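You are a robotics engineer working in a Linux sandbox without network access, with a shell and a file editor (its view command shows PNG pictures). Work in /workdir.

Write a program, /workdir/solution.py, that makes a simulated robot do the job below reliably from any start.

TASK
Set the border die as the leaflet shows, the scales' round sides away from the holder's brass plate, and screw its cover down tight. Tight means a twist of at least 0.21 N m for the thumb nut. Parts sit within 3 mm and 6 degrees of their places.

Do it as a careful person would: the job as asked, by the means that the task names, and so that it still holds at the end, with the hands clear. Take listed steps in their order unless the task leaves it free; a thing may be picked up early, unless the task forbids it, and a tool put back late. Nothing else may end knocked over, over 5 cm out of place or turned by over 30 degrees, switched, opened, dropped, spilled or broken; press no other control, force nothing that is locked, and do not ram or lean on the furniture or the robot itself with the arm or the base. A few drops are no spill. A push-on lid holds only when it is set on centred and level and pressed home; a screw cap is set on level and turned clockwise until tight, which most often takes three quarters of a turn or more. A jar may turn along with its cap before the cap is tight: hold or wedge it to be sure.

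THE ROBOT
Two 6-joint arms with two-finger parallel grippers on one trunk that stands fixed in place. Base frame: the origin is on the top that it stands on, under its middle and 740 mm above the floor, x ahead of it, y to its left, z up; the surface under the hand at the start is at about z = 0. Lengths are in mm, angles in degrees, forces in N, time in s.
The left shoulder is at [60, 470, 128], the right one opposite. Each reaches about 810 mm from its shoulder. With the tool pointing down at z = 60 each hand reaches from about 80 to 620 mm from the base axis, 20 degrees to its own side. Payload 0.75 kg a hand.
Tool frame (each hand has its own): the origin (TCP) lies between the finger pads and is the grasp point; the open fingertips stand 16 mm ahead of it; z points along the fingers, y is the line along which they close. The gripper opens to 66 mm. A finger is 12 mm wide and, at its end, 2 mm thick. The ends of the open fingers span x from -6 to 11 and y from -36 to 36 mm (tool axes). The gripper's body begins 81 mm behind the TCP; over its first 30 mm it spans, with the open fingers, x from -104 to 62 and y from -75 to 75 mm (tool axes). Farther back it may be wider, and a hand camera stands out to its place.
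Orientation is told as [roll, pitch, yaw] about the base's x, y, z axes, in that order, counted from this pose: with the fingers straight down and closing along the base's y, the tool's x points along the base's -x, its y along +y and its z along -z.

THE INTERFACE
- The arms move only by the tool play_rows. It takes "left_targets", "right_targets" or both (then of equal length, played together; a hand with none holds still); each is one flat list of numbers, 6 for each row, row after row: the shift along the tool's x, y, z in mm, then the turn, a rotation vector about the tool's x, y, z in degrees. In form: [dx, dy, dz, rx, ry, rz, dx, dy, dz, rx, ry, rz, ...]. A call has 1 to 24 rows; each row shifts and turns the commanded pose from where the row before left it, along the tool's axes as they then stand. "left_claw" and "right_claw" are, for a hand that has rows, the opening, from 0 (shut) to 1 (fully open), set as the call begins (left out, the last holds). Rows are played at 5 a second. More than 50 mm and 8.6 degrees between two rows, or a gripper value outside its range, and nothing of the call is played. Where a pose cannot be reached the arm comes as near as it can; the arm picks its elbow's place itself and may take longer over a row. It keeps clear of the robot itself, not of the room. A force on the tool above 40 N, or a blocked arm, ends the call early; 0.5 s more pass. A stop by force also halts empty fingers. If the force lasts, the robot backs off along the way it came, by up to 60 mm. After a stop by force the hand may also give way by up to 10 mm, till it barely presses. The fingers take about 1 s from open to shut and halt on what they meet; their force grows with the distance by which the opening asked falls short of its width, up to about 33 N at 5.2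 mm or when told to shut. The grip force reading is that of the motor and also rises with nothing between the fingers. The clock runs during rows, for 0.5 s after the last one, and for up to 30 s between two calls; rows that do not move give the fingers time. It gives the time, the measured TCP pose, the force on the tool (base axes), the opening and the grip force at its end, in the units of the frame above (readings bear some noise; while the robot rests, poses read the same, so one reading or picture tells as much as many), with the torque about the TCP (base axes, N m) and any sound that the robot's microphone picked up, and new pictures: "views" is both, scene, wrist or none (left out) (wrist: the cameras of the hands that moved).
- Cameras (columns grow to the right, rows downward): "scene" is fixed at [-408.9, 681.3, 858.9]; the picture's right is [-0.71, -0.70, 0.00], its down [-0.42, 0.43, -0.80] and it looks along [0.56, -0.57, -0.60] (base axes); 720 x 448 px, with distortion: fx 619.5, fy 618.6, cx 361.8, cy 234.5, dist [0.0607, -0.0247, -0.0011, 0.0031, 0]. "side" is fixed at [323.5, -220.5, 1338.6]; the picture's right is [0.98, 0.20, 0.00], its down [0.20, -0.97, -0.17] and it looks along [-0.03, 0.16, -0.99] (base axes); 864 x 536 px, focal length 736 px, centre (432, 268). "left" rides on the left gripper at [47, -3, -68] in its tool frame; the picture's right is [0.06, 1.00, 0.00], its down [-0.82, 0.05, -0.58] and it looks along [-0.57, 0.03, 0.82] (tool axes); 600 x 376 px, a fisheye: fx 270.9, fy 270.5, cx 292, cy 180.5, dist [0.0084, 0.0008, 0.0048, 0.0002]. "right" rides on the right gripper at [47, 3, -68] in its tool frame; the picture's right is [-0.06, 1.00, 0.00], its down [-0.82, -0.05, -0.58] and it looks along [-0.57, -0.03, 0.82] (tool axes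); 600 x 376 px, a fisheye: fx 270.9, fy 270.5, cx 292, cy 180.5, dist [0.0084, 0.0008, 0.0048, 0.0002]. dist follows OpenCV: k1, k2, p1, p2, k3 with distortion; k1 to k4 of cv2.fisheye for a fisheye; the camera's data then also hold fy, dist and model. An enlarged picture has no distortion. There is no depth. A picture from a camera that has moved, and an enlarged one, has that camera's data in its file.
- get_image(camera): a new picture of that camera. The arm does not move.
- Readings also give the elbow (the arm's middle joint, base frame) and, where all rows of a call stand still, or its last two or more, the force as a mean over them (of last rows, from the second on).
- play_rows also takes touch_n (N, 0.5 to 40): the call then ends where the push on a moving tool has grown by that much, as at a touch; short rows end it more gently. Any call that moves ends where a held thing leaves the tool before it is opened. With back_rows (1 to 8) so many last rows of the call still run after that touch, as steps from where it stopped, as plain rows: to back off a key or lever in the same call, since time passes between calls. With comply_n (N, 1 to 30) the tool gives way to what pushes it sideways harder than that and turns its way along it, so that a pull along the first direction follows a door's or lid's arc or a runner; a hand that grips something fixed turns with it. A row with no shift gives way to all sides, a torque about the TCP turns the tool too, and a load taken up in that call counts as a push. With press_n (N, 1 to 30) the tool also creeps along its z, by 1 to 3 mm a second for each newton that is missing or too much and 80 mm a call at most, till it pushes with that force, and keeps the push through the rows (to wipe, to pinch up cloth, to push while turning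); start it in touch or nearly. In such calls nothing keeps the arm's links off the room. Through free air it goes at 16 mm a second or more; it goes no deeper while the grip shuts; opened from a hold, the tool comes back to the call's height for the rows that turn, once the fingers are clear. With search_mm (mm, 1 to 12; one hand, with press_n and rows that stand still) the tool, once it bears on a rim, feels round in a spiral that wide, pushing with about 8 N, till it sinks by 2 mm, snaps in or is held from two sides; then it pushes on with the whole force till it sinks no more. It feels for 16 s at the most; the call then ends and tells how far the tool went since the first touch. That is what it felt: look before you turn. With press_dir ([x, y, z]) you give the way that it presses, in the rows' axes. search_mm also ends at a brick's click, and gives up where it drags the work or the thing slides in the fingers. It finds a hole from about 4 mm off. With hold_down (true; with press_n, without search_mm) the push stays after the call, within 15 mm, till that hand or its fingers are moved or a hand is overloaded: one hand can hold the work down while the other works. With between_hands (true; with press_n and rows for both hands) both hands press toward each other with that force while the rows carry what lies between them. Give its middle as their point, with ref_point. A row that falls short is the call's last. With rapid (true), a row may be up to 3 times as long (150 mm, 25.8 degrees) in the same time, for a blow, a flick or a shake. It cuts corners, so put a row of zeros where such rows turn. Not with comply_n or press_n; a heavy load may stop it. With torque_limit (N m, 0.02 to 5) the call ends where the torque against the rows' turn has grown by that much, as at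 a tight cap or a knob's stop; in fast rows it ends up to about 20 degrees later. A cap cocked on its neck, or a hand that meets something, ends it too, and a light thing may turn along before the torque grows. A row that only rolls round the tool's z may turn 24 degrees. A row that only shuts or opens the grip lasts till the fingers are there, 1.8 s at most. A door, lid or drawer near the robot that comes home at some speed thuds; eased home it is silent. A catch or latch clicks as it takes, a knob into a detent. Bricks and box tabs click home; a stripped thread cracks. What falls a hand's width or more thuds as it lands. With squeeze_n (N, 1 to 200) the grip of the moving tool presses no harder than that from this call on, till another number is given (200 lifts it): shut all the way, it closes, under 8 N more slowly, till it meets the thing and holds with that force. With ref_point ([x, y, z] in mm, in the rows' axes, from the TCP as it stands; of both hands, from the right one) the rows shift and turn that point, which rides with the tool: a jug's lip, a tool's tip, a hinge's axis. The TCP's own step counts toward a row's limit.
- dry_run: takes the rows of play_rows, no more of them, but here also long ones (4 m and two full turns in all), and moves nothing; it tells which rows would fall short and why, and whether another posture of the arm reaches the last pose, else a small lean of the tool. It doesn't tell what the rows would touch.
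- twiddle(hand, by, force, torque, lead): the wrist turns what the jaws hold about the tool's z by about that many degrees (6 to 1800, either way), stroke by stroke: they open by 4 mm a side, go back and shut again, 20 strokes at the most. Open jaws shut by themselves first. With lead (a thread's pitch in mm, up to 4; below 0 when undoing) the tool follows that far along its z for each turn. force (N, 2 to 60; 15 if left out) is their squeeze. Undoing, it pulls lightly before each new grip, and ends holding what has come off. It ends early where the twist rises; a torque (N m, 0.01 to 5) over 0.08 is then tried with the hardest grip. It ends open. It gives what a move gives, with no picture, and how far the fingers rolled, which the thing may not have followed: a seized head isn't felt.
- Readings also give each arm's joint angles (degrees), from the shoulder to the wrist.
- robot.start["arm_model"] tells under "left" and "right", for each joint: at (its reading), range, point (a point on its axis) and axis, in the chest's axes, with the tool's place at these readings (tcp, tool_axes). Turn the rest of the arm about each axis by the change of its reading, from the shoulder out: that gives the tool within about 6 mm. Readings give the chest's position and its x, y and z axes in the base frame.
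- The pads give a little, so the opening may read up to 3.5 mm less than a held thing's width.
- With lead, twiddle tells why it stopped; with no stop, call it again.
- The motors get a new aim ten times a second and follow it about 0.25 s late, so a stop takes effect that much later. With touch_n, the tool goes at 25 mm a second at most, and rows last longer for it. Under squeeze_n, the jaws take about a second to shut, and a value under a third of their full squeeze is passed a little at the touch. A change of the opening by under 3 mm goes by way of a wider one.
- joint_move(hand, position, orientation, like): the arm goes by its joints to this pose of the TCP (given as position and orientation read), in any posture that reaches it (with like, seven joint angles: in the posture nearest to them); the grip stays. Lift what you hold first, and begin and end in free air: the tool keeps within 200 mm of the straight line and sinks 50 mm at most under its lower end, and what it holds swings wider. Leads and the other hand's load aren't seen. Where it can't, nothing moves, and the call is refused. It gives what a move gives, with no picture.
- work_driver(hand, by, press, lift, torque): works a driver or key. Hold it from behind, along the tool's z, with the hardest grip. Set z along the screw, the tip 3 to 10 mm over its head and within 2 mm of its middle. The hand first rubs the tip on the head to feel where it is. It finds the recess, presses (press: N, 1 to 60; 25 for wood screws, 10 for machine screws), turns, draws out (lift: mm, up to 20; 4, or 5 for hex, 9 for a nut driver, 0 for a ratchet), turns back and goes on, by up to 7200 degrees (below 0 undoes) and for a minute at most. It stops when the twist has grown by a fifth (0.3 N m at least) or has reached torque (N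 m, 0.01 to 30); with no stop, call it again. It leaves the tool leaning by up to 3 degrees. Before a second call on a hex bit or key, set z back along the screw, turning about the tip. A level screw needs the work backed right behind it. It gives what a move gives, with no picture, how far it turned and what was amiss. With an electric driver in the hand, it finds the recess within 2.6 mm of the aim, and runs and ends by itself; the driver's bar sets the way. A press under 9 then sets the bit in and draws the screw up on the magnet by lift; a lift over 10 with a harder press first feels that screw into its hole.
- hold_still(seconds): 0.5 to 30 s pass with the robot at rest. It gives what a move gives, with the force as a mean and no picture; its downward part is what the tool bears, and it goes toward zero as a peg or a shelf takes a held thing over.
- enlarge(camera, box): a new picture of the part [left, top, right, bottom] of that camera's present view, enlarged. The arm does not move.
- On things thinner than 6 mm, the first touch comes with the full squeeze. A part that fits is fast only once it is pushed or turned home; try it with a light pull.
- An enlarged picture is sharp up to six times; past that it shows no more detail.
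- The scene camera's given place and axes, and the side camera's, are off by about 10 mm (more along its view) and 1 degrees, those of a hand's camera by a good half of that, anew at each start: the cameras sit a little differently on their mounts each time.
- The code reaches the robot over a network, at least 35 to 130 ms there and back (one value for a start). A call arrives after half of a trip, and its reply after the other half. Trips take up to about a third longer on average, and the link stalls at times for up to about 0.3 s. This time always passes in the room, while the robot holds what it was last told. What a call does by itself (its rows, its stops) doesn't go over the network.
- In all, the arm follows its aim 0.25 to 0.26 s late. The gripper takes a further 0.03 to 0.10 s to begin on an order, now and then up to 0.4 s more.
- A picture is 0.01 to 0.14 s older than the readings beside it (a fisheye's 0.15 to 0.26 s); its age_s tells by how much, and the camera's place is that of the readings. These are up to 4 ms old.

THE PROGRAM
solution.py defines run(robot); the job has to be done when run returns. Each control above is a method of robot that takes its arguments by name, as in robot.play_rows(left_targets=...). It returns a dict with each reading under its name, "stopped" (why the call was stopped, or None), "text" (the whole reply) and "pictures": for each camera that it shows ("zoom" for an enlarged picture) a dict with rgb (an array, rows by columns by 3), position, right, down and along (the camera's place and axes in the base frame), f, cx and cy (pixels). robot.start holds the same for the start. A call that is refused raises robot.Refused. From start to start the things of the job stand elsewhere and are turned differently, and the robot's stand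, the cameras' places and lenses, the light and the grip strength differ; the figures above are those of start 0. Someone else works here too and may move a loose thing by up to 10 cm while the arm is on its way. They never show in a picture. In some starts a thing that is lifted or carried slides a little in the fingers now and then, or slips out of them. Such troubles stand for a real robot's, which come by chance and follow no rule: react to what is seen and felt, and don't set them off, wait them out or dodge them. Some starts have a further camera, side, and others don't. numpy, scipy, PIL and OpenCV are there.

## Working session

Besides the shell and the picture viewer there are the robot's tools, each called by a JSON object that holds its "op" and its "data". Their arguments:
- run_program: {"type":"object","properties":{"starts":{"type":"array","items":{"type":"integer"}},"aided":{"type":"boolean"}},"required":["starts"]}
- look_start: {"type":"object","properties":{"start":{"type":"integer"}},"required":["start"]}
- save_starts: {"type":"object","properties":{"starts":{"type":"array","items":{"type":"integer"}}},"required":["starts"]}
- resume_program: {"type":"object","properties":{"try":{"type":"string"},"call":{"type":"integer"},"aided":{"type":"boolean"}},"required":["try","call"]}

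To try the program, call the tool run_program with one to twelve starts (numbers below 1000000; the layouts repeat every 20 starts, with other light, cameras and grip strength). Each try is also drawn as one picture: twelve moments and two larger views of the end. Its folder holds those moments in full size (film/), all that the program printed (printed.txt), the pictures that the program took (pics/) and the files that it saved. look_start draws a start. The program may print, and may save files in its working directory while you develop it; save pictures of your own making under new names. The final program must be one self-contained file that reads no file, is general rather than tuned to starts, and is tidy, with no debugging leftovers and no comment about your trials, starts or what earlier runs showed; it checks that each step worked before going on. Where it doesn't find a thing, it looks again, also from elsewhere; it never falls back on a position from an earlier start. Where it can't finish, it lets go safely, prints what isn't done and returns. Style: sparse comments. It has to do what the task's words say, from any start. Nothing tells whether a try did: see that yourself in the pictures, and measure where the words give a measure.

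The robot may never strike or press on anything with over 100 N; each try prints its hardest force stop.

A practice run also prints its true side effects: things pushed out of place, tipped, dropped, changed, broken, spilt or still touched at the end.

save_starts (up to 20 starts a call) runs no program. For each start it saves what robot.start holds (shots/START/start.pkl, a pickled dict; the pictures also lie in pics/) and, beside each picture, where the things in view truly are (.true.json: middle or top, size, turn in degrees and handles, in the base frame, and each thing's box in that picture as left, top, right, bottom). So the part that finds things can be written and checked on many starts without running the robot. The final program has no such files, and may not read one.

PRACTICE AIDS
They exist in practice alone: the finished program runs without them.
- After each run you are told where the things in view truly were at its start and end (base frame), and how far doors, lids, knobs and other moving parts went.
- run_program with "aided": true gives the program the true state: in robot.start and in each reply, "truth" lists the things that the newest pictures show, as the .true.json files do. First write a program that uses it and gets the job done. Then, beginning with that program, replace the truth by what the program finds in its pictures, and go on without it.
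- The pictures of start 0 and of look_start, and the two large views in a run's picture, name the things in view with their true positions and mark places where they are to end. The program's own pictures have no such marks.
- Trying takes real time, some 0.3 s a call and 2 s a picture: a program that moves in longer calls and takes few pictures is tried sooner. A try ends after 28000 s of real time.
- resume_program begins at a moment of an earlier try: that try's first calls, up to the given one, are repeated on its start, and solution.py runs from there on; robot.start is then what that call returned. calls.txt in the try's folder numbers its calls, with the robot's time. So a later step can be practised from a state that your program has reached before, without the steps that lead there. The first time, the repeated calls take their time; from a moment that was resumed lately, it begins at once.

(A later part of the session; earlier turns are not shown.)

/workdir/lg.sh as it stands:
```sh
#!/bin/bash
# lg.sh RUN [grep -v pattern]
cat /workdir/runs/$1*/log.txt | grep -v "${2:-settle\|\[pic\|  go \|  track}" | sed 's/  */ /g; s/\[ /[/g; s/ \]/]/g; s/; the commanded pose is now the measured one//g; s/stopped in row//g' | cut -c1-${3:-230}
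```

```bash
cd /workdir; sed -n 331,620p src/p6.py
```

```text
                return
        raise Trouble("the holder does not stay in its place")

    def slip_in(self, place, corner):
        """Sinks one corner of a leaning die into the pocket, slides it into the pocket's corner and stands it up."""
        arm, floor = self.arm, RIM - POCKET_FLOOR

        def leaning(beyond, depth, lean):
            return (shift(*place[:3, 3] + (10 + beyond) * corner + (floor - depth) * EZ)
                    @ turn(np.cross(EZ, corner) * lean * DEG) @ pose(-10 * corner, place[:3, :3]))

        if any(arm.ik(self.at(leaning(-3.5, depth, 11))) is None for depth in (-12, 5)):
            return False
        self.hover(leaning(-3.5, -8, 11))
        arm.settle(self.at(leaning(-3.5, -4, 11)), 1.5, 2.0, self.held[:3, 3], 4)
        arm.glide([self.at(leaning(-3.5, 3.5, 11))], 3, 0.5)
        self.depth(leaning(0, 0, 11))
        arm.glide([self.at(leaning(4, 5, 11))], 1.5)
        self.depth(leaning(0, 0, 11))
        arm.glide([self.at(leaning(3, 8, 9)), self.at(leaning(1.5, 10.5, 5))], 2)
        if self.depth(leaning(0, 5, 5)) > 0:
            arm.glide([self.at(leaning(0.5, floor, 1.5)), self.at(leaning(0, floor + 3.5, 0))], 2)
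            if self.depth(place) > -2.5:
                return True
        arm.glide([shift(z=self.depth(place) + floor + 8) @ arm.pose], 6)
        return False

    def feel_on(self, top, swing):
        """Slides the held part lightly round on the studs' tops until it sinks over them."""
        arm = self.arm
        arm.settle(self.at(shift(z=3) @ top), 0.7, 1.5, self.held[:3, 3], 6)
        for reach in (0, 2.5, 4):
            self.circle(top, [2.5] * (40 if reach else 1), reach, swing)
            arm.glide([self.at(shift(z=-11) @ top)], 2)
            if self.depth(top) > 5.2:
                return True
            arm.glide([self.at(shift(z=2) @ top)], 4)
        arm.glide([self.at(shift(z=10) @ top)], 6)
        return False

    def circle(self, top, depths, reach, swing):
        """Moves the held part along a spiral that widens and closes again, swinging it a little too."""
        t = (np.arange(len(depths)) + 1) / len(depths)
        self.arm.glide([self.at(shift(r * np.cos(k * 0.6), r * np.sin(k * 0.6), -depth) @ top
                                @ turn(swing * r * np.sin(k * 0.95) * EZ))
                        for k, (r, depth) in enumerate(zip(reach * np.minimum(t / 0.85, (1 - t) / 0.15), depths))], 4)

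    def leave(self, place, room=14):
        """Lets the part go at its place, and checks by sight that it sits there."""
        part, scene = self.part, self.scene
        part.place, part.pose = place, scene.holder @ place
        self.release(room)
        view = self.arm.picture(WIDE)
        self.locate_holder(view)
        if not scene.sits(view, part) and self.inspect([part]):
            part.place = None
            raise Trouble(f"the {part.kind} part does not sit in its place")

    def set_die(self, pocket):
        kind = ORDER[pocket]
        place = self.fetch(kind, shift(0, POCKETS[pocket], POCKET_FLOOR), [0] if kind == "red" else range(0, 360, 90))
        lean = -self.at(place)[:3, 2] + 0.1 * unit(self.at(place)[:3, 3] - self.arm.pivots[1])
        ways = sorted(corners(square(2), 0), key=lambda corner: lean @ self.scene.holder[:3, :3] @ corner)
        if not any(self.slip_in(place, ways[k]) for k in (0, 1, 0, 2)):
            raise Trouble(f"the {kind} die did not go into its pocket")
        self.leave(place)

    def set_cover(self):
        place = self.fetch("cover", shift(z=COVER_SEAT), (0, 180))
        top = shift(z=STUD_TOP - place[2, 3]) @ place
        for _ in range(3):
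            self.hover(shift(-48, 0, 10) @ top)
            self.arm.glide([self.at(shift(z=8) @ top)], 10, 0.5)
            if self.feel_on(top, 0.25 * DEG):
                break
        else:
            raise Trouble("the cover did not go onto the studs")
        self.circle(top, np.linspace(11, STUD_TOP - place[2, 3] + 3, 12), 1.0, 0.25 * DEG)
        self.depth(place)
        self.leave(place)

    def set_nut(self, stud):
        place = self.fetch("nut", shift(0, STUDS[stud], NUT_SEAT + THREAD), range(0, 360, 30))
        arm, nut, top = self.arm, self.part, shift(z=STUD_TOP - place[2, 3]) @ place
        for _ in range(3):
            self.hover(shift(z=9) @ top)
            if self.feel_on(top, 0):
                break
        else:
            raise Trouble("a nut did not go onto its stud")
        arm.glide([self.at(shift(z=-2) @ place)], 2)
        self.depth(place)
        self.leave(place, 11)
        self.nuts[stud] = nut, arm

    def around(self, nut, height=TWIRL):
        """The tool's pose, turned as it is now, with its origin on a nut's stud at a height over the cover."""
        point = apply(self.scene.holder, [*nut.place[:2, 3], NUT_SEAT + height])
        return pose(point, rot(heading(self.arm.pose @ pose(R=DOWN)) * EZ) @ DOWN)

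    def above(self, nut):
        """The tool's pose over a nut from which the camera sees it and the holder."""
        inward = unit((self.scene.holder[:3, 3] - nut.pose[:3, 3]) * [1, 1, 0])
        return pose(nut.pose[:3, 3] + (NUT_TOP + 50) * EZ, np.c_[inward, np.cross(inward, EZ), -EZ])

    def reach_for(self, stud):
        """Brings the open fingers down around a nut, one on each side of the holder."""
        nut, arm = self.nuts[stud]
        for _ in range(4):
            way = untwist(inv(arm.pose) @ self.above(nut))
            if norm(way[:3]) > 12 or norm(way[3:]) > 10 * DEG:
                self.travel(arm, arm.ik(self.above(nut)), claw=41)
            before = nut.middle
            self.locate_holder(arm.picture(WIDE))
            if norm(nut.middle - before) < 8:
                break
        near = self.around(nut, nut.place[2, 3] - NUT_SEAT + NUT_TOP + 21)
        arm.glide([near], 10, 0.5, claw=41)
        arm.settle(near, 2.0, 2.5)
        arm.feel_to(self.around(nut), 5)
        return nut, arm

    def grip_nut(self, nut, height):
        arm = self.arm
        arm.settle(self.around(nut, height), 1.1, 1.8, rounds=4)
        arm.grip(0)
        if abs(arm.width - GRIPS["nut"][0].width) > 2.5:
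            raise Trouble("a nut is not between the fingers")

    def off_centre(self, nut):
        return norm((self.arm.pose[:3, 3] - nut.pose[:3, 3])[:2])

    def run_down(self, stud):
        """Screws a nut down to just above the cover, which would tip if it were pressed at one end alone."""
        nut, arm = self.reach_for(stud)
        while (left := (nut.place[2, 3] - NUT_SEAT) / PITCH * 2 * np.pi) > 45 * DEG:
            arm.roll(-STROKE, 23 * DEG)
            self.grip_nut(nut, TWIRL)
            stopped = arm.roll(min(left - STROKE, STROKE), 16 * DEG, torque_limit=0.1)
            nut.place = shift(z=-PITCH * (arm.rolled + STROKE) / (2 * np.pi)) @ nut.place
            nut.pose = self.scene.holder @ nut.place
            log("  stroke", nut.place[2, 3], arm.pose[:3, 3] - self.around(nut)[:3, 3], arm.reply[arm.name + "_torque"], arm.width)
            if self.off_centre(nut) > 4:
                raise Trouble("a nut worked its way out of the fingers")
            arm.grip(41)
            if stopped and left < 2 * STROKE:
                break
            if stopped:
                raise Trouble("a nut does not run freely")
        self.withdraw(nut)
        view = arm.picture(WIDE)
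        self.locate_holder(view)
        error = self.scene.misfit(view, nut)
        if error is not None and error[2] > 2:
            nut.place = shift(z=error[2] - 0.5) @ nut.place
            raise Trouble("a nut did not go down its stud")

    def withdraw(self, nut):
        if not self.arm.synced:
            self.arm.sync()
        self.arm.glide([self.around(nut, TWIRL + 30)], 10, 0.5)
        if (q := self.arm.ik(self.above(nut))) is not None:
            self.arm.follow([q])

    def tighten(self, stud):
        """Turns a nut in short strokes until it takes the twist; returns how far the fingers went round."""
        nut, arm = self.reach_for(stud)
        across, twists = (arm.rolled + np.pi / 2) % np.pi - np.pi / 2, []

        def tight():
            """The readings are noisy, and they stop rising once the fingers slip."""
            hard = sorted(t for t in twists if t > 0.7 * TIGHT)
            return len(hard) > 3 and hard[-4] > (1.3 if len(hard) < 16 else 1.05) * TIGHT

        while not tight() and len(twists) < 80:
            arm.roll(across - 37 * DEG, 23 * DEG)
            arm.idle.append(arm.strain(across - 30 * DEG))
            self.grip_nut(nut, TWIRL - 6)
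            for angle in range(-20, 31, 10):
                twists.append(arm.strain(across + angle * DEG) - np.median(arm.idle))
                log("  twist", len(twists), twists[-1], np.median(arm.idle), (arm.aim - arm.read)[5] / DEG, self.off_centre(nut), arm.reply[arm.name + "_gripper_force"])
                if tight() or self.off_centre(nut) > 2.5:
                    break
            arm.grip(41)
        if not tight():
            raise Trouble("a nut could not be made tight")
        nut.place = shift(0, STUDS[stud], NUT_SEAT - 0.5)
        self.withdraw(nut)
        return 10 * len(twists)

    def tighten_both(self):
        """Takes the nuts in turn, since the one eases the other, until one is found still tight."""
        for k in range(4):
            if self.attempt(self.tighten, 1 - k % 2) <= 160 and k > 1:
                return

    def inspect(self, doubtful=None):
        """Looks the holder over from several sides; returns the parts that are not seen in their places."""
        scene = self.scene
        doubtful = doubtful or [part for part in scene.parts if part.place is not None]
        for arm in sorted(self.arms, key=lambda a: a not in self.out):
            for y, yaw in ((50, 0), (-50, 0), (50, 40), (-50, -40)):
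                q = self.vantage(arm, apply(scene.holder, [0, y * arm.side, 40]), 150, yaw * DEG)
                if doubtful and q is not None:
                    view = self.look_from(arm, q)
                    self.locate_holder(view)
                    doubtful = [part for part in doubtful if not scene.sits(view, part)]
        return doubtful

    def set_dies(self):
        for _ in range(3):
            for pocket, y in enumerate(POCKETS):
                if not any(p.place is not None and abs(p.place[1, 3] - y) < 5 for p in self.scene.parts):
                    self.attempt(self.set_die, pocket)
                    checkpoint(self, "die%d" % pocket)
            doubtful = self.inspect()
            if not doubtful:
                return
            log("DOUBT", [p.kind for p in doubtful])
            for part in doubtful:
                part.place = None
        raise Trouble("a die does not sit in its pocket")

    def set_nuts(self):
        for stud in range(2):
            self.attempt(self.set_nut, stud)
            self.attempt(self.run_down, stud)

    def check_all(self):
        doubtful = self.inspect()
        if doubtful:
            raise Trouble("not seen in its place: " + ", ".join(part.kind for part in doubtful))

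    def prepare(self):
        for arm in self.arms:
            self.park(arm)
            arm.measure_friction()
        for arm in self.arms:
            self.attempt(self.calibrate_arm, arm)
        log("calibrated", [a.offset / DEG for a in self.arms], self.scene.holder[:3, 3])
        self.attempt(self.survey)

    def attempt(self, step, *arguments):
        """Does a step; after trouble, frees the hand, looks the bench over and tries again."""
        for tries in range(6):
            try:
                if tries and self.scene.board is not None:
                    self.put_away()
                    self.survey()
                return step(*arguments)
            except (Trouble, self.robot.Refused) as trouble:
                log("TROUBLE", trouble)
                last = trouble
        raise last

    def stand_clear(self):
        if self.part or self.arm.reply[self.arm.name + "_gripper_force"] > 3:
            self.put_away()
        for arm in list(self.out):
            self.park(arm)


def run(robot):
    robot = Log(robot)
    job = Job(robot)
    steps = {"finding the parts": job.prepare, "setting the dies": job.set_dies,
             "setting the cover": lambda: job.attempt(job.set_cover), "running the nuts down": job.set_nuts,
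             "tightening the nuts": job.tighten_both, "the last check": job.check_all}
    try:
        for name, step in list(steps.items()):
            step()
            del steps[name]
            checkpoint(job, name.replace(" ", "_"))
        print("The border die is set and both nuts are tight.")
    except (Trouble, robot.Refused) as trouble:
        print(f"Stopped: {trouble}. Not done: {', '.join(steps)}.")
        log("STOPPED", trouble)
    try:
        job.stand_clear()
    except (Trouble, robot.Refused) as trouble:
        print(f"The hands could not be taken clear: {trouble}.")
```

```bash
cd /workdir; ls runs/026_start60 runs/026_start69; ./lg.sh 026_start60 | head -30; ./lg.sh 026_start69 | tail -90; cat t55.py
```

```text
runs/026_start60:
calls.txt
ck_die0_86.pkl
ck_die1_116.pkl
ck_die2_182.pkl
ck_die3_233.pkl
ck_die4_253.pkl
ck_die5_275.pkl
ck_finding_the_parts_58.pkl
ck_setting_the_cover_303.pkl
ck_setting_the_dies_279.pkl
film
film.png
log.pkl
log.txt
pics
printed.txt
solution.py
survey.pkl

runs/026_start69:
calls.txt
ck_die0_79.pkl
ck_die1_100.pkl
ck_die2_154.pkl
ck_die3_175.pkl
ck_die4_198.pkl
ck_die5_220.pkl
ck_finding_the_parts_58.pkl
ck_setting_the_cover_248.pkl
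ck_setting_the_dies_222.pkl
film
film.png
log.pkl
log.txt
pics
printed.txt
solution.py
survey.pkl
friction left [[0.18 -0.06 -0.3 0.23 0.28 0.09]
 [-0.06 -0.53 -1.12 -0.12 -0.3 0.05]
 [0.36 -0.15 -0.01 0.21 -0.03 0.15]
 [-0.04 -0.76 -0.92 -0.23 -0.25 0.16]] [-0.11 0.38 0.59 -0.02 0.07 -0.11] [0.21 0.43 0.39 0.16 0.2 0.13]
friction right [[0.31 -0.19 0.17 0.15 0.05 0.09]
 [-0.25 -0.68 -0.89 -0.1 -0.28 0.06]
 [0.46 -0.12 0.06 0.08 0.12 0.32]
 [0.06 -0.57 -1.07 -0.1 -0.21 -0.03]] [-0.14 0.39 0.43 -0.01 0.08 -0.11] [0.26 0.4 0.47 0.11 0.18 0.13]
mount left 0.99 [46.07 -2.02 -75.45]
 search holder 0.9
mount right 0.97 [34.93 2.99 -59.3]
 search holder 0.94
calibrated [array([-1.48, -0.35, -0.33, 4.11, -0.35, -1.03]), array([-0.15, 0.16, -0.42, -0.27, -0.17, 0.82])] [299.57 28.06 12.06]
 holder [-0.19 0.52 0.21 0.11 -0.12 -0.12]
board [444. -248. 444. 306. 208. 306. 208. -248.]
leaflet 488.61 2.2 [-203.98 217.98]
found tray 0.89 [379.43 521.5 19.9] 0.0 -0.54
found cover 0.87 [406.96 28.18 24.1] 3.28 -0.23
found red 0.96 [190.23 24.8 23.92] 0.0 15.59
found red 0.93 [410.68 179.5 36.1] 0.0 97.71
found blue 0.94 [246.07 118.5 35.58] 0.0 5.61
found blue 0.9 [272.37 -124.79 36.29] 0.0 34.12
found green 0.97 [461.25 -207.49 21.55] 89.54 88.88
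found yellow 0.95 [301.01 210.48 33.67] 0.0 60.24
found tumbler 0.76 [228.89 -416.21 29.48] 0.0 0.23
found nut 0.93 [195.13 114.59 12.19] 0.0 0.0
found nut 0.79 [400.03 -295.27 13.29] 0.0 0.0
== checkpoint finding_the_parts 58 cpu 24.32
plan red left 1.7 0 True [299.8 93.57 22.27] 0.0
 look red 0.96 [0.41 -1.1 -1.66] 0.0 17.59
 stroke 45.17 [-0.05 0.16 -2.38] [-0.1, 0.02, 0.15] 29.1
 stroke 44.02 [-0.64 0.58 -2.48] [-0.17, -0.06, 0.14] 28.6
 stroke 42.88 [-0.64 0.37 -2.17] [-0.13, -0.06, 0.13] 28.5
 stroke 41.74 [-1.12 0.77 -2.46] [-0.17, 0.0, 0.15] 29.0
 holder [-0.77 0.46 0.01 -0.02 0.27 -0.09]
SITS nut 0.91 [0.13 -0.04 -0.07 0.18 0.09 0.01] 0.99
plan nut right 1.32 0 True [291.69 -66.8 60.61] 0.0
TROUBLE the nut part is not where it was
 holder [1.06 0.53 -0.69 -0.25 0.23 0.16]
found tray 0.87 [373.67 528.4 20.52] 0.0 0.43
found tumbler 0.82 [303.28 -415.22 29.36] 0.0 -0.39
found tumbler 0.71 [221.7 -415.28 26.8] 0.0 0.1
found nut 0.63 [247.32 -264.04 13.31] 71.88 90.34
plan nut right 29.89 60 False [265. -120. 12.] 0.0
 look nut 0.53 [1.1 -1.08 -0.28] 75.7 89.94
plan nut right 28.39 75 False [265. -120. 20.91] 70.0
 held 0.16 17 [-0.91 -1.01 -5.32 0.48 -16.17 0.23] [6.38 -2.01 11.21]
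 grip 0.0 22.0
TROUBLE the nut part was not gripped squarely
 holder [-0.03 0.17 -0.03 -0.1 0.27 0.04]
found tray 0.87 [373.78 528.64 21.37] 0.0 0.58
found tumbler 0.78 [302.6 -329.28 30.51] 0.0 0.06
found tumbler 0.76 [302.84 -414.74 29.48] 0.0 -0.25
found tumbler 0.6 [222.18 -414.09 27.24] 0.0 0.07
found tumbler 0.56 [225.75 -327.06 31.23] 0.0 -0.41
missing ['nut']
 holder [-0.68 -1.1 0.6 0.02 0.23 -0.03]
found tray 0.91 [375.03 526.8 20.06] 0.0 -0.47
found tumbler 0.82 [305.84 -332.77 28.67] 0.0 0.73
found tumbler 0.79 [302.84 -414.74 29.48] 0.0 -0.25
found tumbler 0.68 [304.7 -490.95 29.31] 0.0 -0.02
found tumbler 0.65 [222.18 -414.09 27.24] 0.0 0.07
found tumbler 0.61 [225.75 -327.06 31.23] 0.0 -0.41
missing ['nut']
 holder [0.04 -0.03 0.04 -0.02 0.21 -0.01]
found tray 0.91 [375.03 526.8 20.06] 0.0 -0.47
found tumbler 0.81 [305.84 -332.77 28.67] 0.0 0.73
found tumbler 0.79 [302.84 -414.74 29.48] 0.0 -0.25
found tumbler 0.73 [304.7 -490.95 29.31] 0.0 -0.02
found tumbler 0.7 [222.18 -414.09 27.24] 0.0 0.07
found tumbler 0.65 [225.75 -327.06 31.23] 0.0 -0.41
missing ['nut']
TROUBLE no nut part was found
 holder [0.44 0.68 -0.3 -0.34 0.29 -0.02]
found tray 0.87 [373.75 528.16 19.78] 0.0 0.2
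found tumbler 0.78 [223.71 -410.35 28.41] 0.0 0.21
found tumbler 0.64 [307.6 -325.46 30.24] 0.0 0.05
found nut 0.63 [246.85 -262.89 16.16] 72.23 89.94
plan nut right 23.53 75 False [265. -120. 20.91] 70.0
 look nut 0.57 [6.26 -1.94 -5.63] 97.84 90.01
plan nut right 31.9 90 False [265. -120. 20.91] 70.0
 [425 stopped:  7 (right hand): the force on the tool changed by as much as was asked; the commanded pose now lies on the row's line, as far along as the tool got]
 [426 stopped:  3 (right hand): the force on the tool changed by as much as was asked; the commanded pose now lies on the row's line, as far along as the tool got]
TROUBLE the fingers met something on the way to a part
 holder [0.02 0.31 -0.22 -0.22 0.24 0.01]
found tray 0.87 [373.92 528.72 21.29] 0.0 0.53
found tumbler 0.79 [302.85 -414.82 29.56] 0.0 -0.3
found tumbler 0.75 [302.09 -329.09 31.07] 0.0 0.15
found tumbler 0.72 [223.28 -414.51 28.99] 0.0 0.01
found nut 0.67 [294.6 -482.08 13.3] 0.0 0.0
plan nut right 1.31 0 True [292.79 -66.25 60.01] 0.0
TROUBLE the nut part is not where it was
 holder [-0.1 0. 0.13 -0.12 0.31 0.02]
found tray 0.85 [373.39 527.74 19.8] 0.0 0.66
found tumbler 0.78 [303.67 -415.33 29.23] 0.0 -0.13
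found tumbler 0.76 [223.81 -410.48 28.6] 0.0 0.33
missing ['nut']
 holder [-0.75 -0.75 0.21 -0.02 0.32 -0.05]
found tray 0.87 [373.39 527.74 19.8] 0.0 0.66
found tumbler 0.83 [305.41 -332.83 28.91] 0.0 -0.52
found tumbler 0.81 [303.67 -415.33 29.23] 0.0 -0.13
found tumbler 0.78 [304.55 -490.52 29.6] 0.0 -0.05
found tumbler 0.76 [223.81 -410.48 28.6] 0.0 0.33
missing ['nut']
 holder [0.02 -0.01 0.02 -0.04 0.31 -0.]
found tray 0.87 [373.39 527.74 19.8] 0.0 0.66
found tumbler 0.82 [305.41 -332.83 28.91] 0.0 -0.52
found tumbler 0.81 [304.93 -413. 28.26] 0.0 -0.26
found tumbler 0.79 [223.81 -410.48 28.6] 0.0 0.33
found tumbler 0.79 [304.55 -490.52 29.6] 0.0 -0.05
found tumbler 0.77 [220.42 -333.67 31.67] 0.0 -0.85
missing ['nut']
found tray 0.87 [373.39 527.74 19.8] 0.0 0.66
found tumbler 0.82 [305.41 -332.83 28.91] 0.0 -0.52
found tumbler 0.81 [304.93 -413. 28.26] 0.0 -0.26
found tumbler 0.79 [223.81 -410.48 28.6] 0.0 0.33
found tumbler 0.79 [304.55 -490.52 29.6] 0.0 -0.05
found tumbler 0.77 [220.42 -333.67 31.67] 0.0 -0.85
TROUBLE no nut part was found
STOPPED no nut part was found
from ev import *
import time
class R: start=load(0)
def make(seed):
    g=np.random.default_rng(seed); arms=[Arm(R,'left'),Arm(R,'right')]
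    hy=g.choice([30,30,30,-20,-70]); sc=Scene(); sc.holder=shift(294,hy,12)
    sc.board=solid(rect(198,442,hy-282,hy+282),-50,12); sc.fixed+=[sc.board,*(moved(b,shift(320,hy)) for b in BATTENS)]
    ly=g.uniform(-50,75); a=g.uniform(-6,6)*DEG
    stand=np.array([[-0.892,0,0.452,3],[1,0,0,250],[0,1,0,216],[0,-1,0,216],[0,0,1,275]])
    sc.leaflet=[moved(stand,shift(g.uniform(562,590),ly,5)@turn(a*EZ)@shift(-93))]
    P=lambda k,T: sc.parts.append(Part(k,T,1))
    P('tray',shift(375,hy+495)); [P('tumbler',shift(x,hy-y)) for x in (225,306) for y in (362,443)]
    kind='nut' if g.random()<.25 else g.choice(['red','blue']); pocket=g.integers(6); S=SHAPES[kind]
    if kind=='nut':
        for i in range(6): P(ORDER[i],sc.holder@shift(0,POCKETS[i],10))
        P('cover',sc.holder@shift(z=33)); goals=[sc.holder@shift(0,STUDS[pocket%2],NUT_SEAT+THREAD)@turn(t*DEG*EZ) for t in range(0,360,30)]
    else:
        P('cover',shift(402,hy,20))
        for i in range(pocket): P(ORDER[i],sc.holder@shift(0,POCKETS[i],10))
        goals=[sc.holder@shift(0,POCKETS[pocket],10)@turn(t*DEG*EZ) for t in ([0] if kind=='red' else range(0,360,90))]
    def place(k,mode,gap):
        S=SHAPES[k]
        while 1:
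            p=np.array([g.uniform(145,490),hy+g.uniform(-340,280),0]); h=g.uniform(0,6.283); o=sc.outside_board(p)
            if mode=='edge':
                if not 22<o<50: continue
                n=sc.board[:4][np.argmax(sc.board[:4,:2]@p[:2]-sc.board[:4,3])]; h=np.arctan2(n[1],n[0])+np.pi/2+g.normal()*.3
            Rr=rot(h*EZ)@rot((0 if mode=='up' else 70 if k=='nut' else 90)*DEG*EX)@rot(g.integers(4)*np.pi/2*EZ)
            if -15<o<0: continue
            T=pose(p-Rr@S.middle*[1,1,0]+(sc.floor(p)-lowest(S,Rr))*EZ,Rr); X=apply(T,S.table[:,:3]); X=X[X[:,2]>sc.floor(p)+2]
            ob=sc.obstacles()
            if clearance(ob[:3],X)>1 and clearance(ob[3:],X)>gap: return T
    for k in (['nut'] if kind=='nut' else ['nut','nut']+['yellow']*(5-pocket)): P(k,place(k,'up',20))
    mode=g.choice(['edge','any','up']); P(kind,place(kind,mode,4 if mode!='up' else 12))
    return sc,arms,sc.parts[-1],goals,mode,hy
def one(seed):
    sc,arms,part,goals,mode,hy=make(seed); t0=time.process_time(); out=[]; ok=False
    head='%d %s %s %s axis %s'%(seed,part.kind,mode,(part.middle-[0,hy,0]).round()[:2],part.pose[:2,2].round(1))
    for k in range(5):
        try: m=Planner(sc,arms,part,goals).best()
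        except Trouble as e: out.append(str(e)[16:30]); break
        out.append('%s%s/%d/%.0f'%(m.arm.name[0],'F' if m.grip.cost>5 else '',m.grip.lean,m.cost))
        if m.final: ok=True; break
        part.pose=Part(part.kind,m.target,1).pose
    return ok,mode,len(out),head+' '+' '.join(out)+' %.0fs'%(time.process_time()-t0)
if __name__=='__main__':
    import multiprocessing as mp
    cv2.setNumThreads(1); seeds=eval(sys.argv[1]); Rs=[]
    with mp.Pool(2) as p:
        for r in p.imap(one,seeds):
            Rs.append(r)
            if not r[0] or r[2]>3 or len(seeds)<30: print(r[0],r[3],flush=True)
    for m in ('up','edge','any'): print(m,sum(r[0] for r in Rs if r[1]==m),sum(1 for r in Rs if r[1]==m),np.bincount([r[2] for r in Rs if r[1]==m and r[0]]))
```

```bash
cd /workdir; cat pics.py ev.py calls.py replay.py; grep -n 'pic\|TROUBLE\|plan nut' runs/026_start69/log.txt | sed -n '/plan nut right/,$p' | head -60 | tr '\n' ';'; echo;  grep -n 'pic\|TROUBLE\|plan nut' runs/026_start60/log.txt | sed -n '/plan nut right/,$p' | head -40 | tr '\n' ';'
```

```text
import sys; from tools import *
# pics.py cols scale run:i,j run:k ...
ims=[]
for a in sys.argv[3:]:
    run,w=a.split(':'); want=[int(x) for x in w.split(',')]
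    for i,(nm,kw,r) in enumerate(readlog(glob.glob('runs/'+run+'*')[0])):
        if i in want:
            for c,p in r.get('pictures',{}).items():
                if c=='zoom': ims.append(lab(cv2.resize(p['rgb'],None,fx=float(sys.argv[2]),fy=float(sys.argv[2]),interpolation=cv2.INTER_AREA),run[-2:]+':%d'%i))
save('s.png',tile(ims,int(sys.argv[1])))
import sys; from tools import *
import sol; from sol import *
LOGS=[]
sol.log=lambda *a: LOGS.append(a)
NAME={'red':'red scale die','blue':'blue ring die','green':'green star die','yellow':'yellow diamond die','nut':'thumb nut','cover':'slotted cover','tumbler':'tumbler','tray':'unfinished tray'}
def unpack(d):
    rgb=cv2.imdecode(d['rgb'],1); return View(rgb,d['f'],d['centre'],d['pose'],np.unpackbits(d['free'])[:rgb.shape[0]*rgb.shape[1]].reshape(rgb.shape[:2]))
def scene_of(d):
    s=Scene(); s.holder,s.board,s.fixed,s.ghosts=d['holder'],d['board'],list(d['fixed']),list(d['ghosts'])
    if 'leaflet' in d: s.leaflet=d['leaflet']
    else: s.leaflet,s.fixed=s.fixed[3:],s.fixed[:3]
    for k,T,pl in d['parts']:
        p=Part(k,T,1); p.pose,p.place=T,pl; s.parts.append(p)
    return s
def recs(what,pat='0*'):
    for f in sorted(glob.glob('runs/'+pat+'/rec.pkl')):
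        for r in pickle.load(open(f,'rb')):
            if r['what']==what: r['id']=f.split('/')[1].replace('_start','/')+':%d'%r['n']; yield r
def true_of(r,kind,point):
    ts=[t for t in r['truth'] or [] if t['name']==NAME[kind]]
    return min(ts,key=lambda t:norm(t['centre']-point)) if ts else None
class A: pass
def job_of(r,v):
    j=Job.__new__(Job); j.scene=scene_of(r['scene']); j.arm=A(); j.arm.picture=lambda *a,**k:v; j.part=None
    j.arm.mount=r.get('mount'); j.arm.pose=r.get('tool'); return j
def deg(T): return untwist(T)/[1,1,1,DEG,DEG,DEG]
import sys; from tools import *
run=glob.glob('runs/'+sys.argv[1]+'*')[0]; a,b=int(sys.argv[2]),int(sys.argv[3]); only=sys.argv[4] if len(sys.argv)>4 else None
last=0
for i,(nm,kw,r) in enumerate(readlog(run)):
    t=r.get('t',last)
    if a<=i<=b and (only is None or only in kw or only==nm):
        h='right' if 'right_targets' in kw or kw.get('hand')=='right' or kw.get('camera')=='right' else 'left'
        extra=[l for l in r.get('text','').split('\n') if not l.startswith(('left_','right_','chest','t:','truth','left joints','right joints'))]
        print(i,nm,round(t-last,1),{k:v for k,v in kw.items() if 'targets' not in k and k not in('position','orientation','like','press_dir','hand','camera')},r.get(h+'_position'),r.get(h+'_orientation'),r.get(h+'_force'),r.get(h+'_width'),' '.join(extra)[:230] if nm!='enlarge' else '')
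    last=t
"""replay.py SRC RUN... : replays runs with the code they ran, and records the inputs of the seeing steps"""
import sys, os, copy; from tools import *
src=sys.argv[1]
code=''.join(open(f).read() for f in sorted(glob.glob(src+'/p?.py')))
def pack(v): return dict(rgb=cv2.imencode('.png',v.rgb,[cv2.IMWRITE_PNG_COMPRESSION,1])[1],f=v.f,centre=v.centre,pose=v.pose,free=np.packbits(v.free))
def state(sc): return dict(**({'leaflet':sc.leaflet} if hasattr(sc,'leaflet') else {}),holder=sc.holder,board=sc.board,fixed=list(sc.fixed),ghosts=list(sc.ghosts),parts=[(p.kind,p.pose,p.place) for p in sc.parts])
for run in sys.argv[2:]:
    run=glob.glob('runs/'+run+'*')[0]; L=readlog(run); rec=[]
    g=dict(__name__='m',log=lambda *a:None,keep=lambda *a:None,vdump=lambda v:None,checkpoint=lambda *a:None,Log=lambda r:r,print=lambda *a:None)
    exec(code,g)
    class R:
        class Refused(Exception): pass
        start=L[0][2]; n=0; truth=None
        def __getattr__(s,nm):
            def f(**kw):
                s.n+=1; assert L[s.n][0]==nm,(s.n,nm); s.truth=L[s.n][2].get('truth',s.truth); return L[s.n][2]
            return f
    r=R(); Job,Arm,Scene=g['Job'],g['Arm'],g['Scene']; last={}
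    pic=Arm.picture
    def picture(s,*a,**k):
        v=pic(s,*a,**k); v.n=r.n; v.truth=r.truth; last['v']=v; return v
    Arm.picture=picture
    ih=Job.in_hand
    def in_hand(s,part,held,view=None):
        h0=held.copy(); out=ih(s,part,held,view); v=view or last['v']
        rec.append(dict(what='hand',n=v.n,view=pack(v),kind=part.kind,held=h0,gripped=part is s.part,mount=s.arm.mount,tool=s.arm.pose,out=out,truth=v.truth,scene=state(s.scene))); return out
    Job.in_hand=in_hand
    la=Job.look_at
    def look_at(s,arm,part):
        d=dict(what='look',kind=part.kind,before=part.pose,scene=state(s.scene),index=s.scene.parts.index(part),out=None); rec.append(d)
        try: o=la(s,arm,part); d['out']=part.pose; return o
        finally: v=last['v']; d.update(n=v.n,view=pack(v),truth=v.truth)
    Job.look_at=look_at
    mf=Scene.misfit
    def misfit(s,v,part):
        out=mf(s,v,part); rec.append(dict(what='sits',n=v.n,view=pack(v),kind=part.kind,index=s.parts.index(part),scene=state(s),out=out,truth=v.truth)); return out
    Scene.misfit=misfit
    ts=Scene.take_stock
    def take_stock(s,views):
        d=dict(what='stock',n=r.n,views=[pack(v) for v in views],scene=state(s),truth=[t for v in views for t in v.truth or []])
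        out=ts(s,views); d['after']=state(s)
        if sum(x['what']=='stock' for x in rec)<4: rec.append(d)
        return out
    Scene.take_stock=take_stock
    try: g['run'](r)
    except Exception as e: print('replay ended',repr(e))
    print(run,r.n,len(L)-1,len(rec),flush=True); pickle.dump(rec,open(run+'/rec.pkl','wb'))
415:plan nut right 1.32 0 True [291.69 -66.8   60.61] 0.0;418:  [pic 308];419:TROUBLE the nut part is not where it was;421:  [pic 312];423:  [pic 314];425:  [pic 316];427:  [pic 318];430:  [pic 321];432:  [pic 323];434:  [pic 325];436:  [pic 327];443:plan nut right 29.89 60 False [ 265. -120.   12.] 0.0;446:  [pic 330];448:plan nut right 28.39 75 False [ 265.   -120.     20.91] 70.0;452:  [pic 334];455:TROUBLE the nut part was not gripped squarely;457:  [pic 339];459:  [pic 341];461:  [pic 343];463:  [pic 345];466:  [pic 348];468:  [pic 350];470:  [pic 352];472:  [pic 354];482:  [pic 356];484:  [pic 358];486:  [pic 360];488:  [pic 362];490:  [pic 364];492:  [pic 366];495:  [pic 369];497:  [pic 371];499:  [pic 373];501:  [pic 375];503:  [pic 377];505:  [pic 379];516:  [pic 381];518:  [pic 383];520:  [pic 385];522:  [pic 387];524:  [pic 389];527:  [pic 392];529:  [pic 394];531:  [pic 396];533:  [pic 398];535:  [pic 400];545:TROUBLE no nut part was found;547:  [pic 404];549:  [pic 406];551:  [pic 408];553:  [pic 410];556:  [pic 413];558:  [pic 415];560:  [pic 417];562:  [pic 419];569:plan nut right 23.53 75 False [ 265.   -120.     20.91] 70.0;571:  [pic 422];573:plan nut right 31.9 90 False [ 265.   -120.     20.91] 70.0;578:TROUBLE the fingers met something on the way to a part;580:  [pic 432];
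485:plan nut right 1.3 0 True [299.02 -69.37  60.46] 0.0;488:  [pic 365];490:plan nut right 0.1 0 True [299.02 -69.37  60.46] 0.0;494:  [pic 369];497:  [pic 372];501:TROUBLE a part slipped out of the fingers;503:  [pic 378];505:  [pic 380];507:  [pic 382];509:  [pic 384];512:  [pic 387];514:  [pic 389];516:  [pic 391];518:  [pic 393];524:TROUBLE no way was found to bring the nut part to its place;526:  [pic 397];528:  [pic 399];530:  [pic 401];532:  [pic 403];535:  [pic 406];537:  [pic 408];539:  [pic 410];541:  [pic 412];547:TROUBLE no way was found to bring the nut part to its place;549:  [pic 416];551:  [pic 418];553:  [pic 420];555:  [pic 422];558:  [pic 425];560:  [pic 427];562:  [pic 429];564:  [pic 431];570:TROUBLE no way was found to bring the nut part to its place;572:  [pic 435];574:  [pic 437];576:  [pic 439];578:  [pic 441];581:  [pic 444];583:  [pic 446];585:  [pic 448];
```

View /workdir/runs/026_start69/film.png

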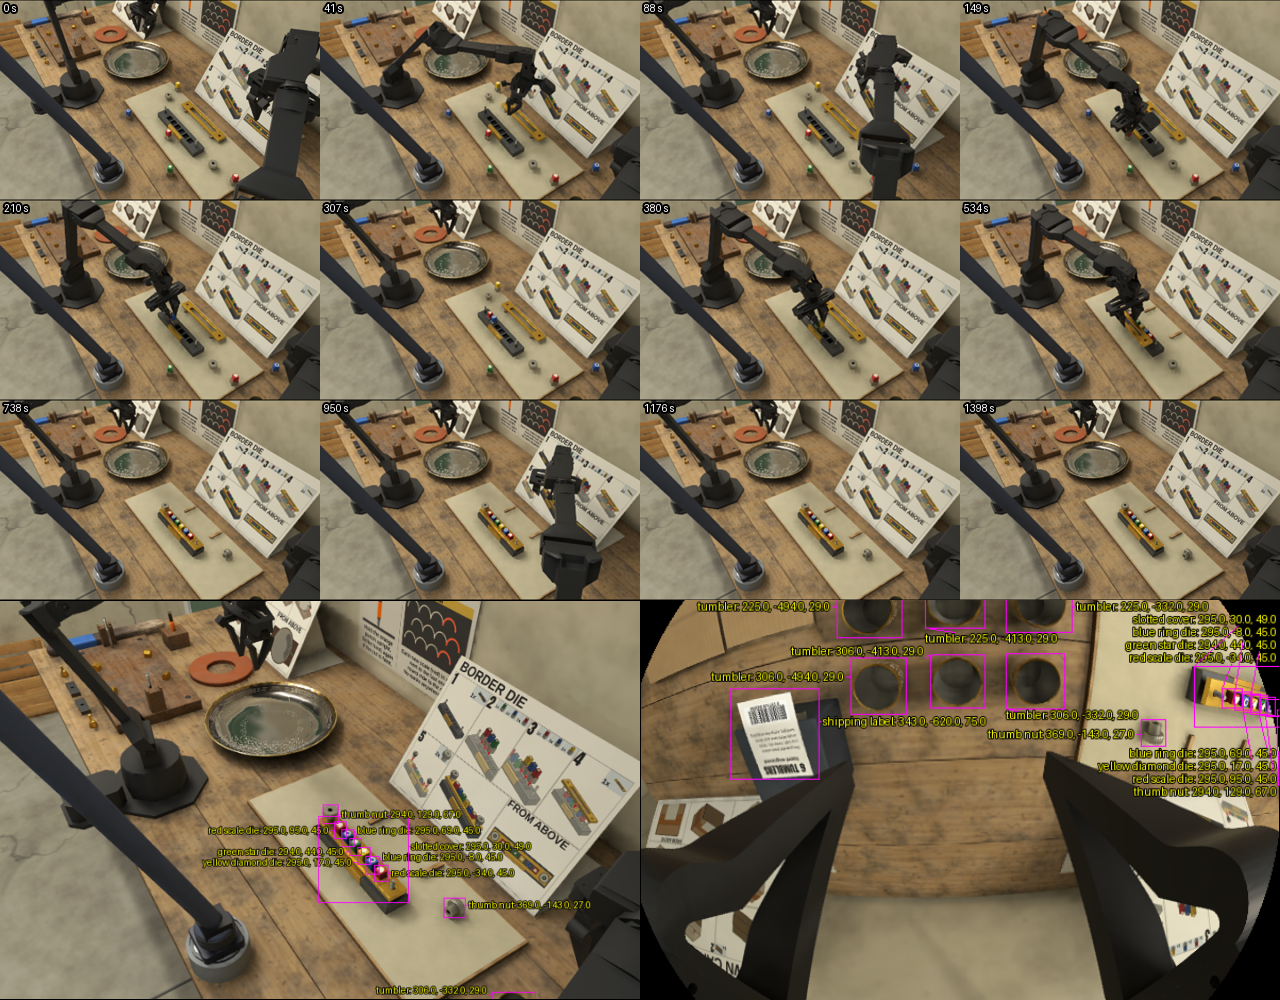

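```bash
cd /workdir; (timeout 550 python3 replay.py src_026 026_start60 > /tmp/r60.txt 2>&1 &) ; timeout 560 python3 replay.py src_026 026_start69; cat /tmp/r60.txt; cat t49.py; python3 pics.py 3 0.6 026_start69:308,312,314,316,318,321,323,325,327,330,334
```

```text
runs/026_start69 516 516 57
runs/026_start60 473 473 72
from ev import *
r=list(recs('stock','024_start42'))[0]
sc=scene_of(r['after']); sc.parts=[p for p in sc.parts if p.kind!='nut']; ims=[]
views=[unpack(v) for v in r['views']]
for i,v in enumerate(views):
    for p in sc.find(v,'nut',None,True):
        if p.quality>.45:
            T=inv(v.pose)@p.pose
            print(i,'q%.2f conf %.2f'%(p.quality,sc.confirm(p,views)),p.middle.round(),round(tilt(p.pose)/DEG),'cl %.2f kn %.2f'%(v.clutter(apply(T,p.shape.middle)),v.knurl(T)))
            ims.append(overlay(v,[(p.shape,T)],v.project(p.middle),45,3))
save('s.png',tile(ims[:20],5))
r=list(recs('stock','024_start50'))[1]; print(r['scene']['ghosts'])
```

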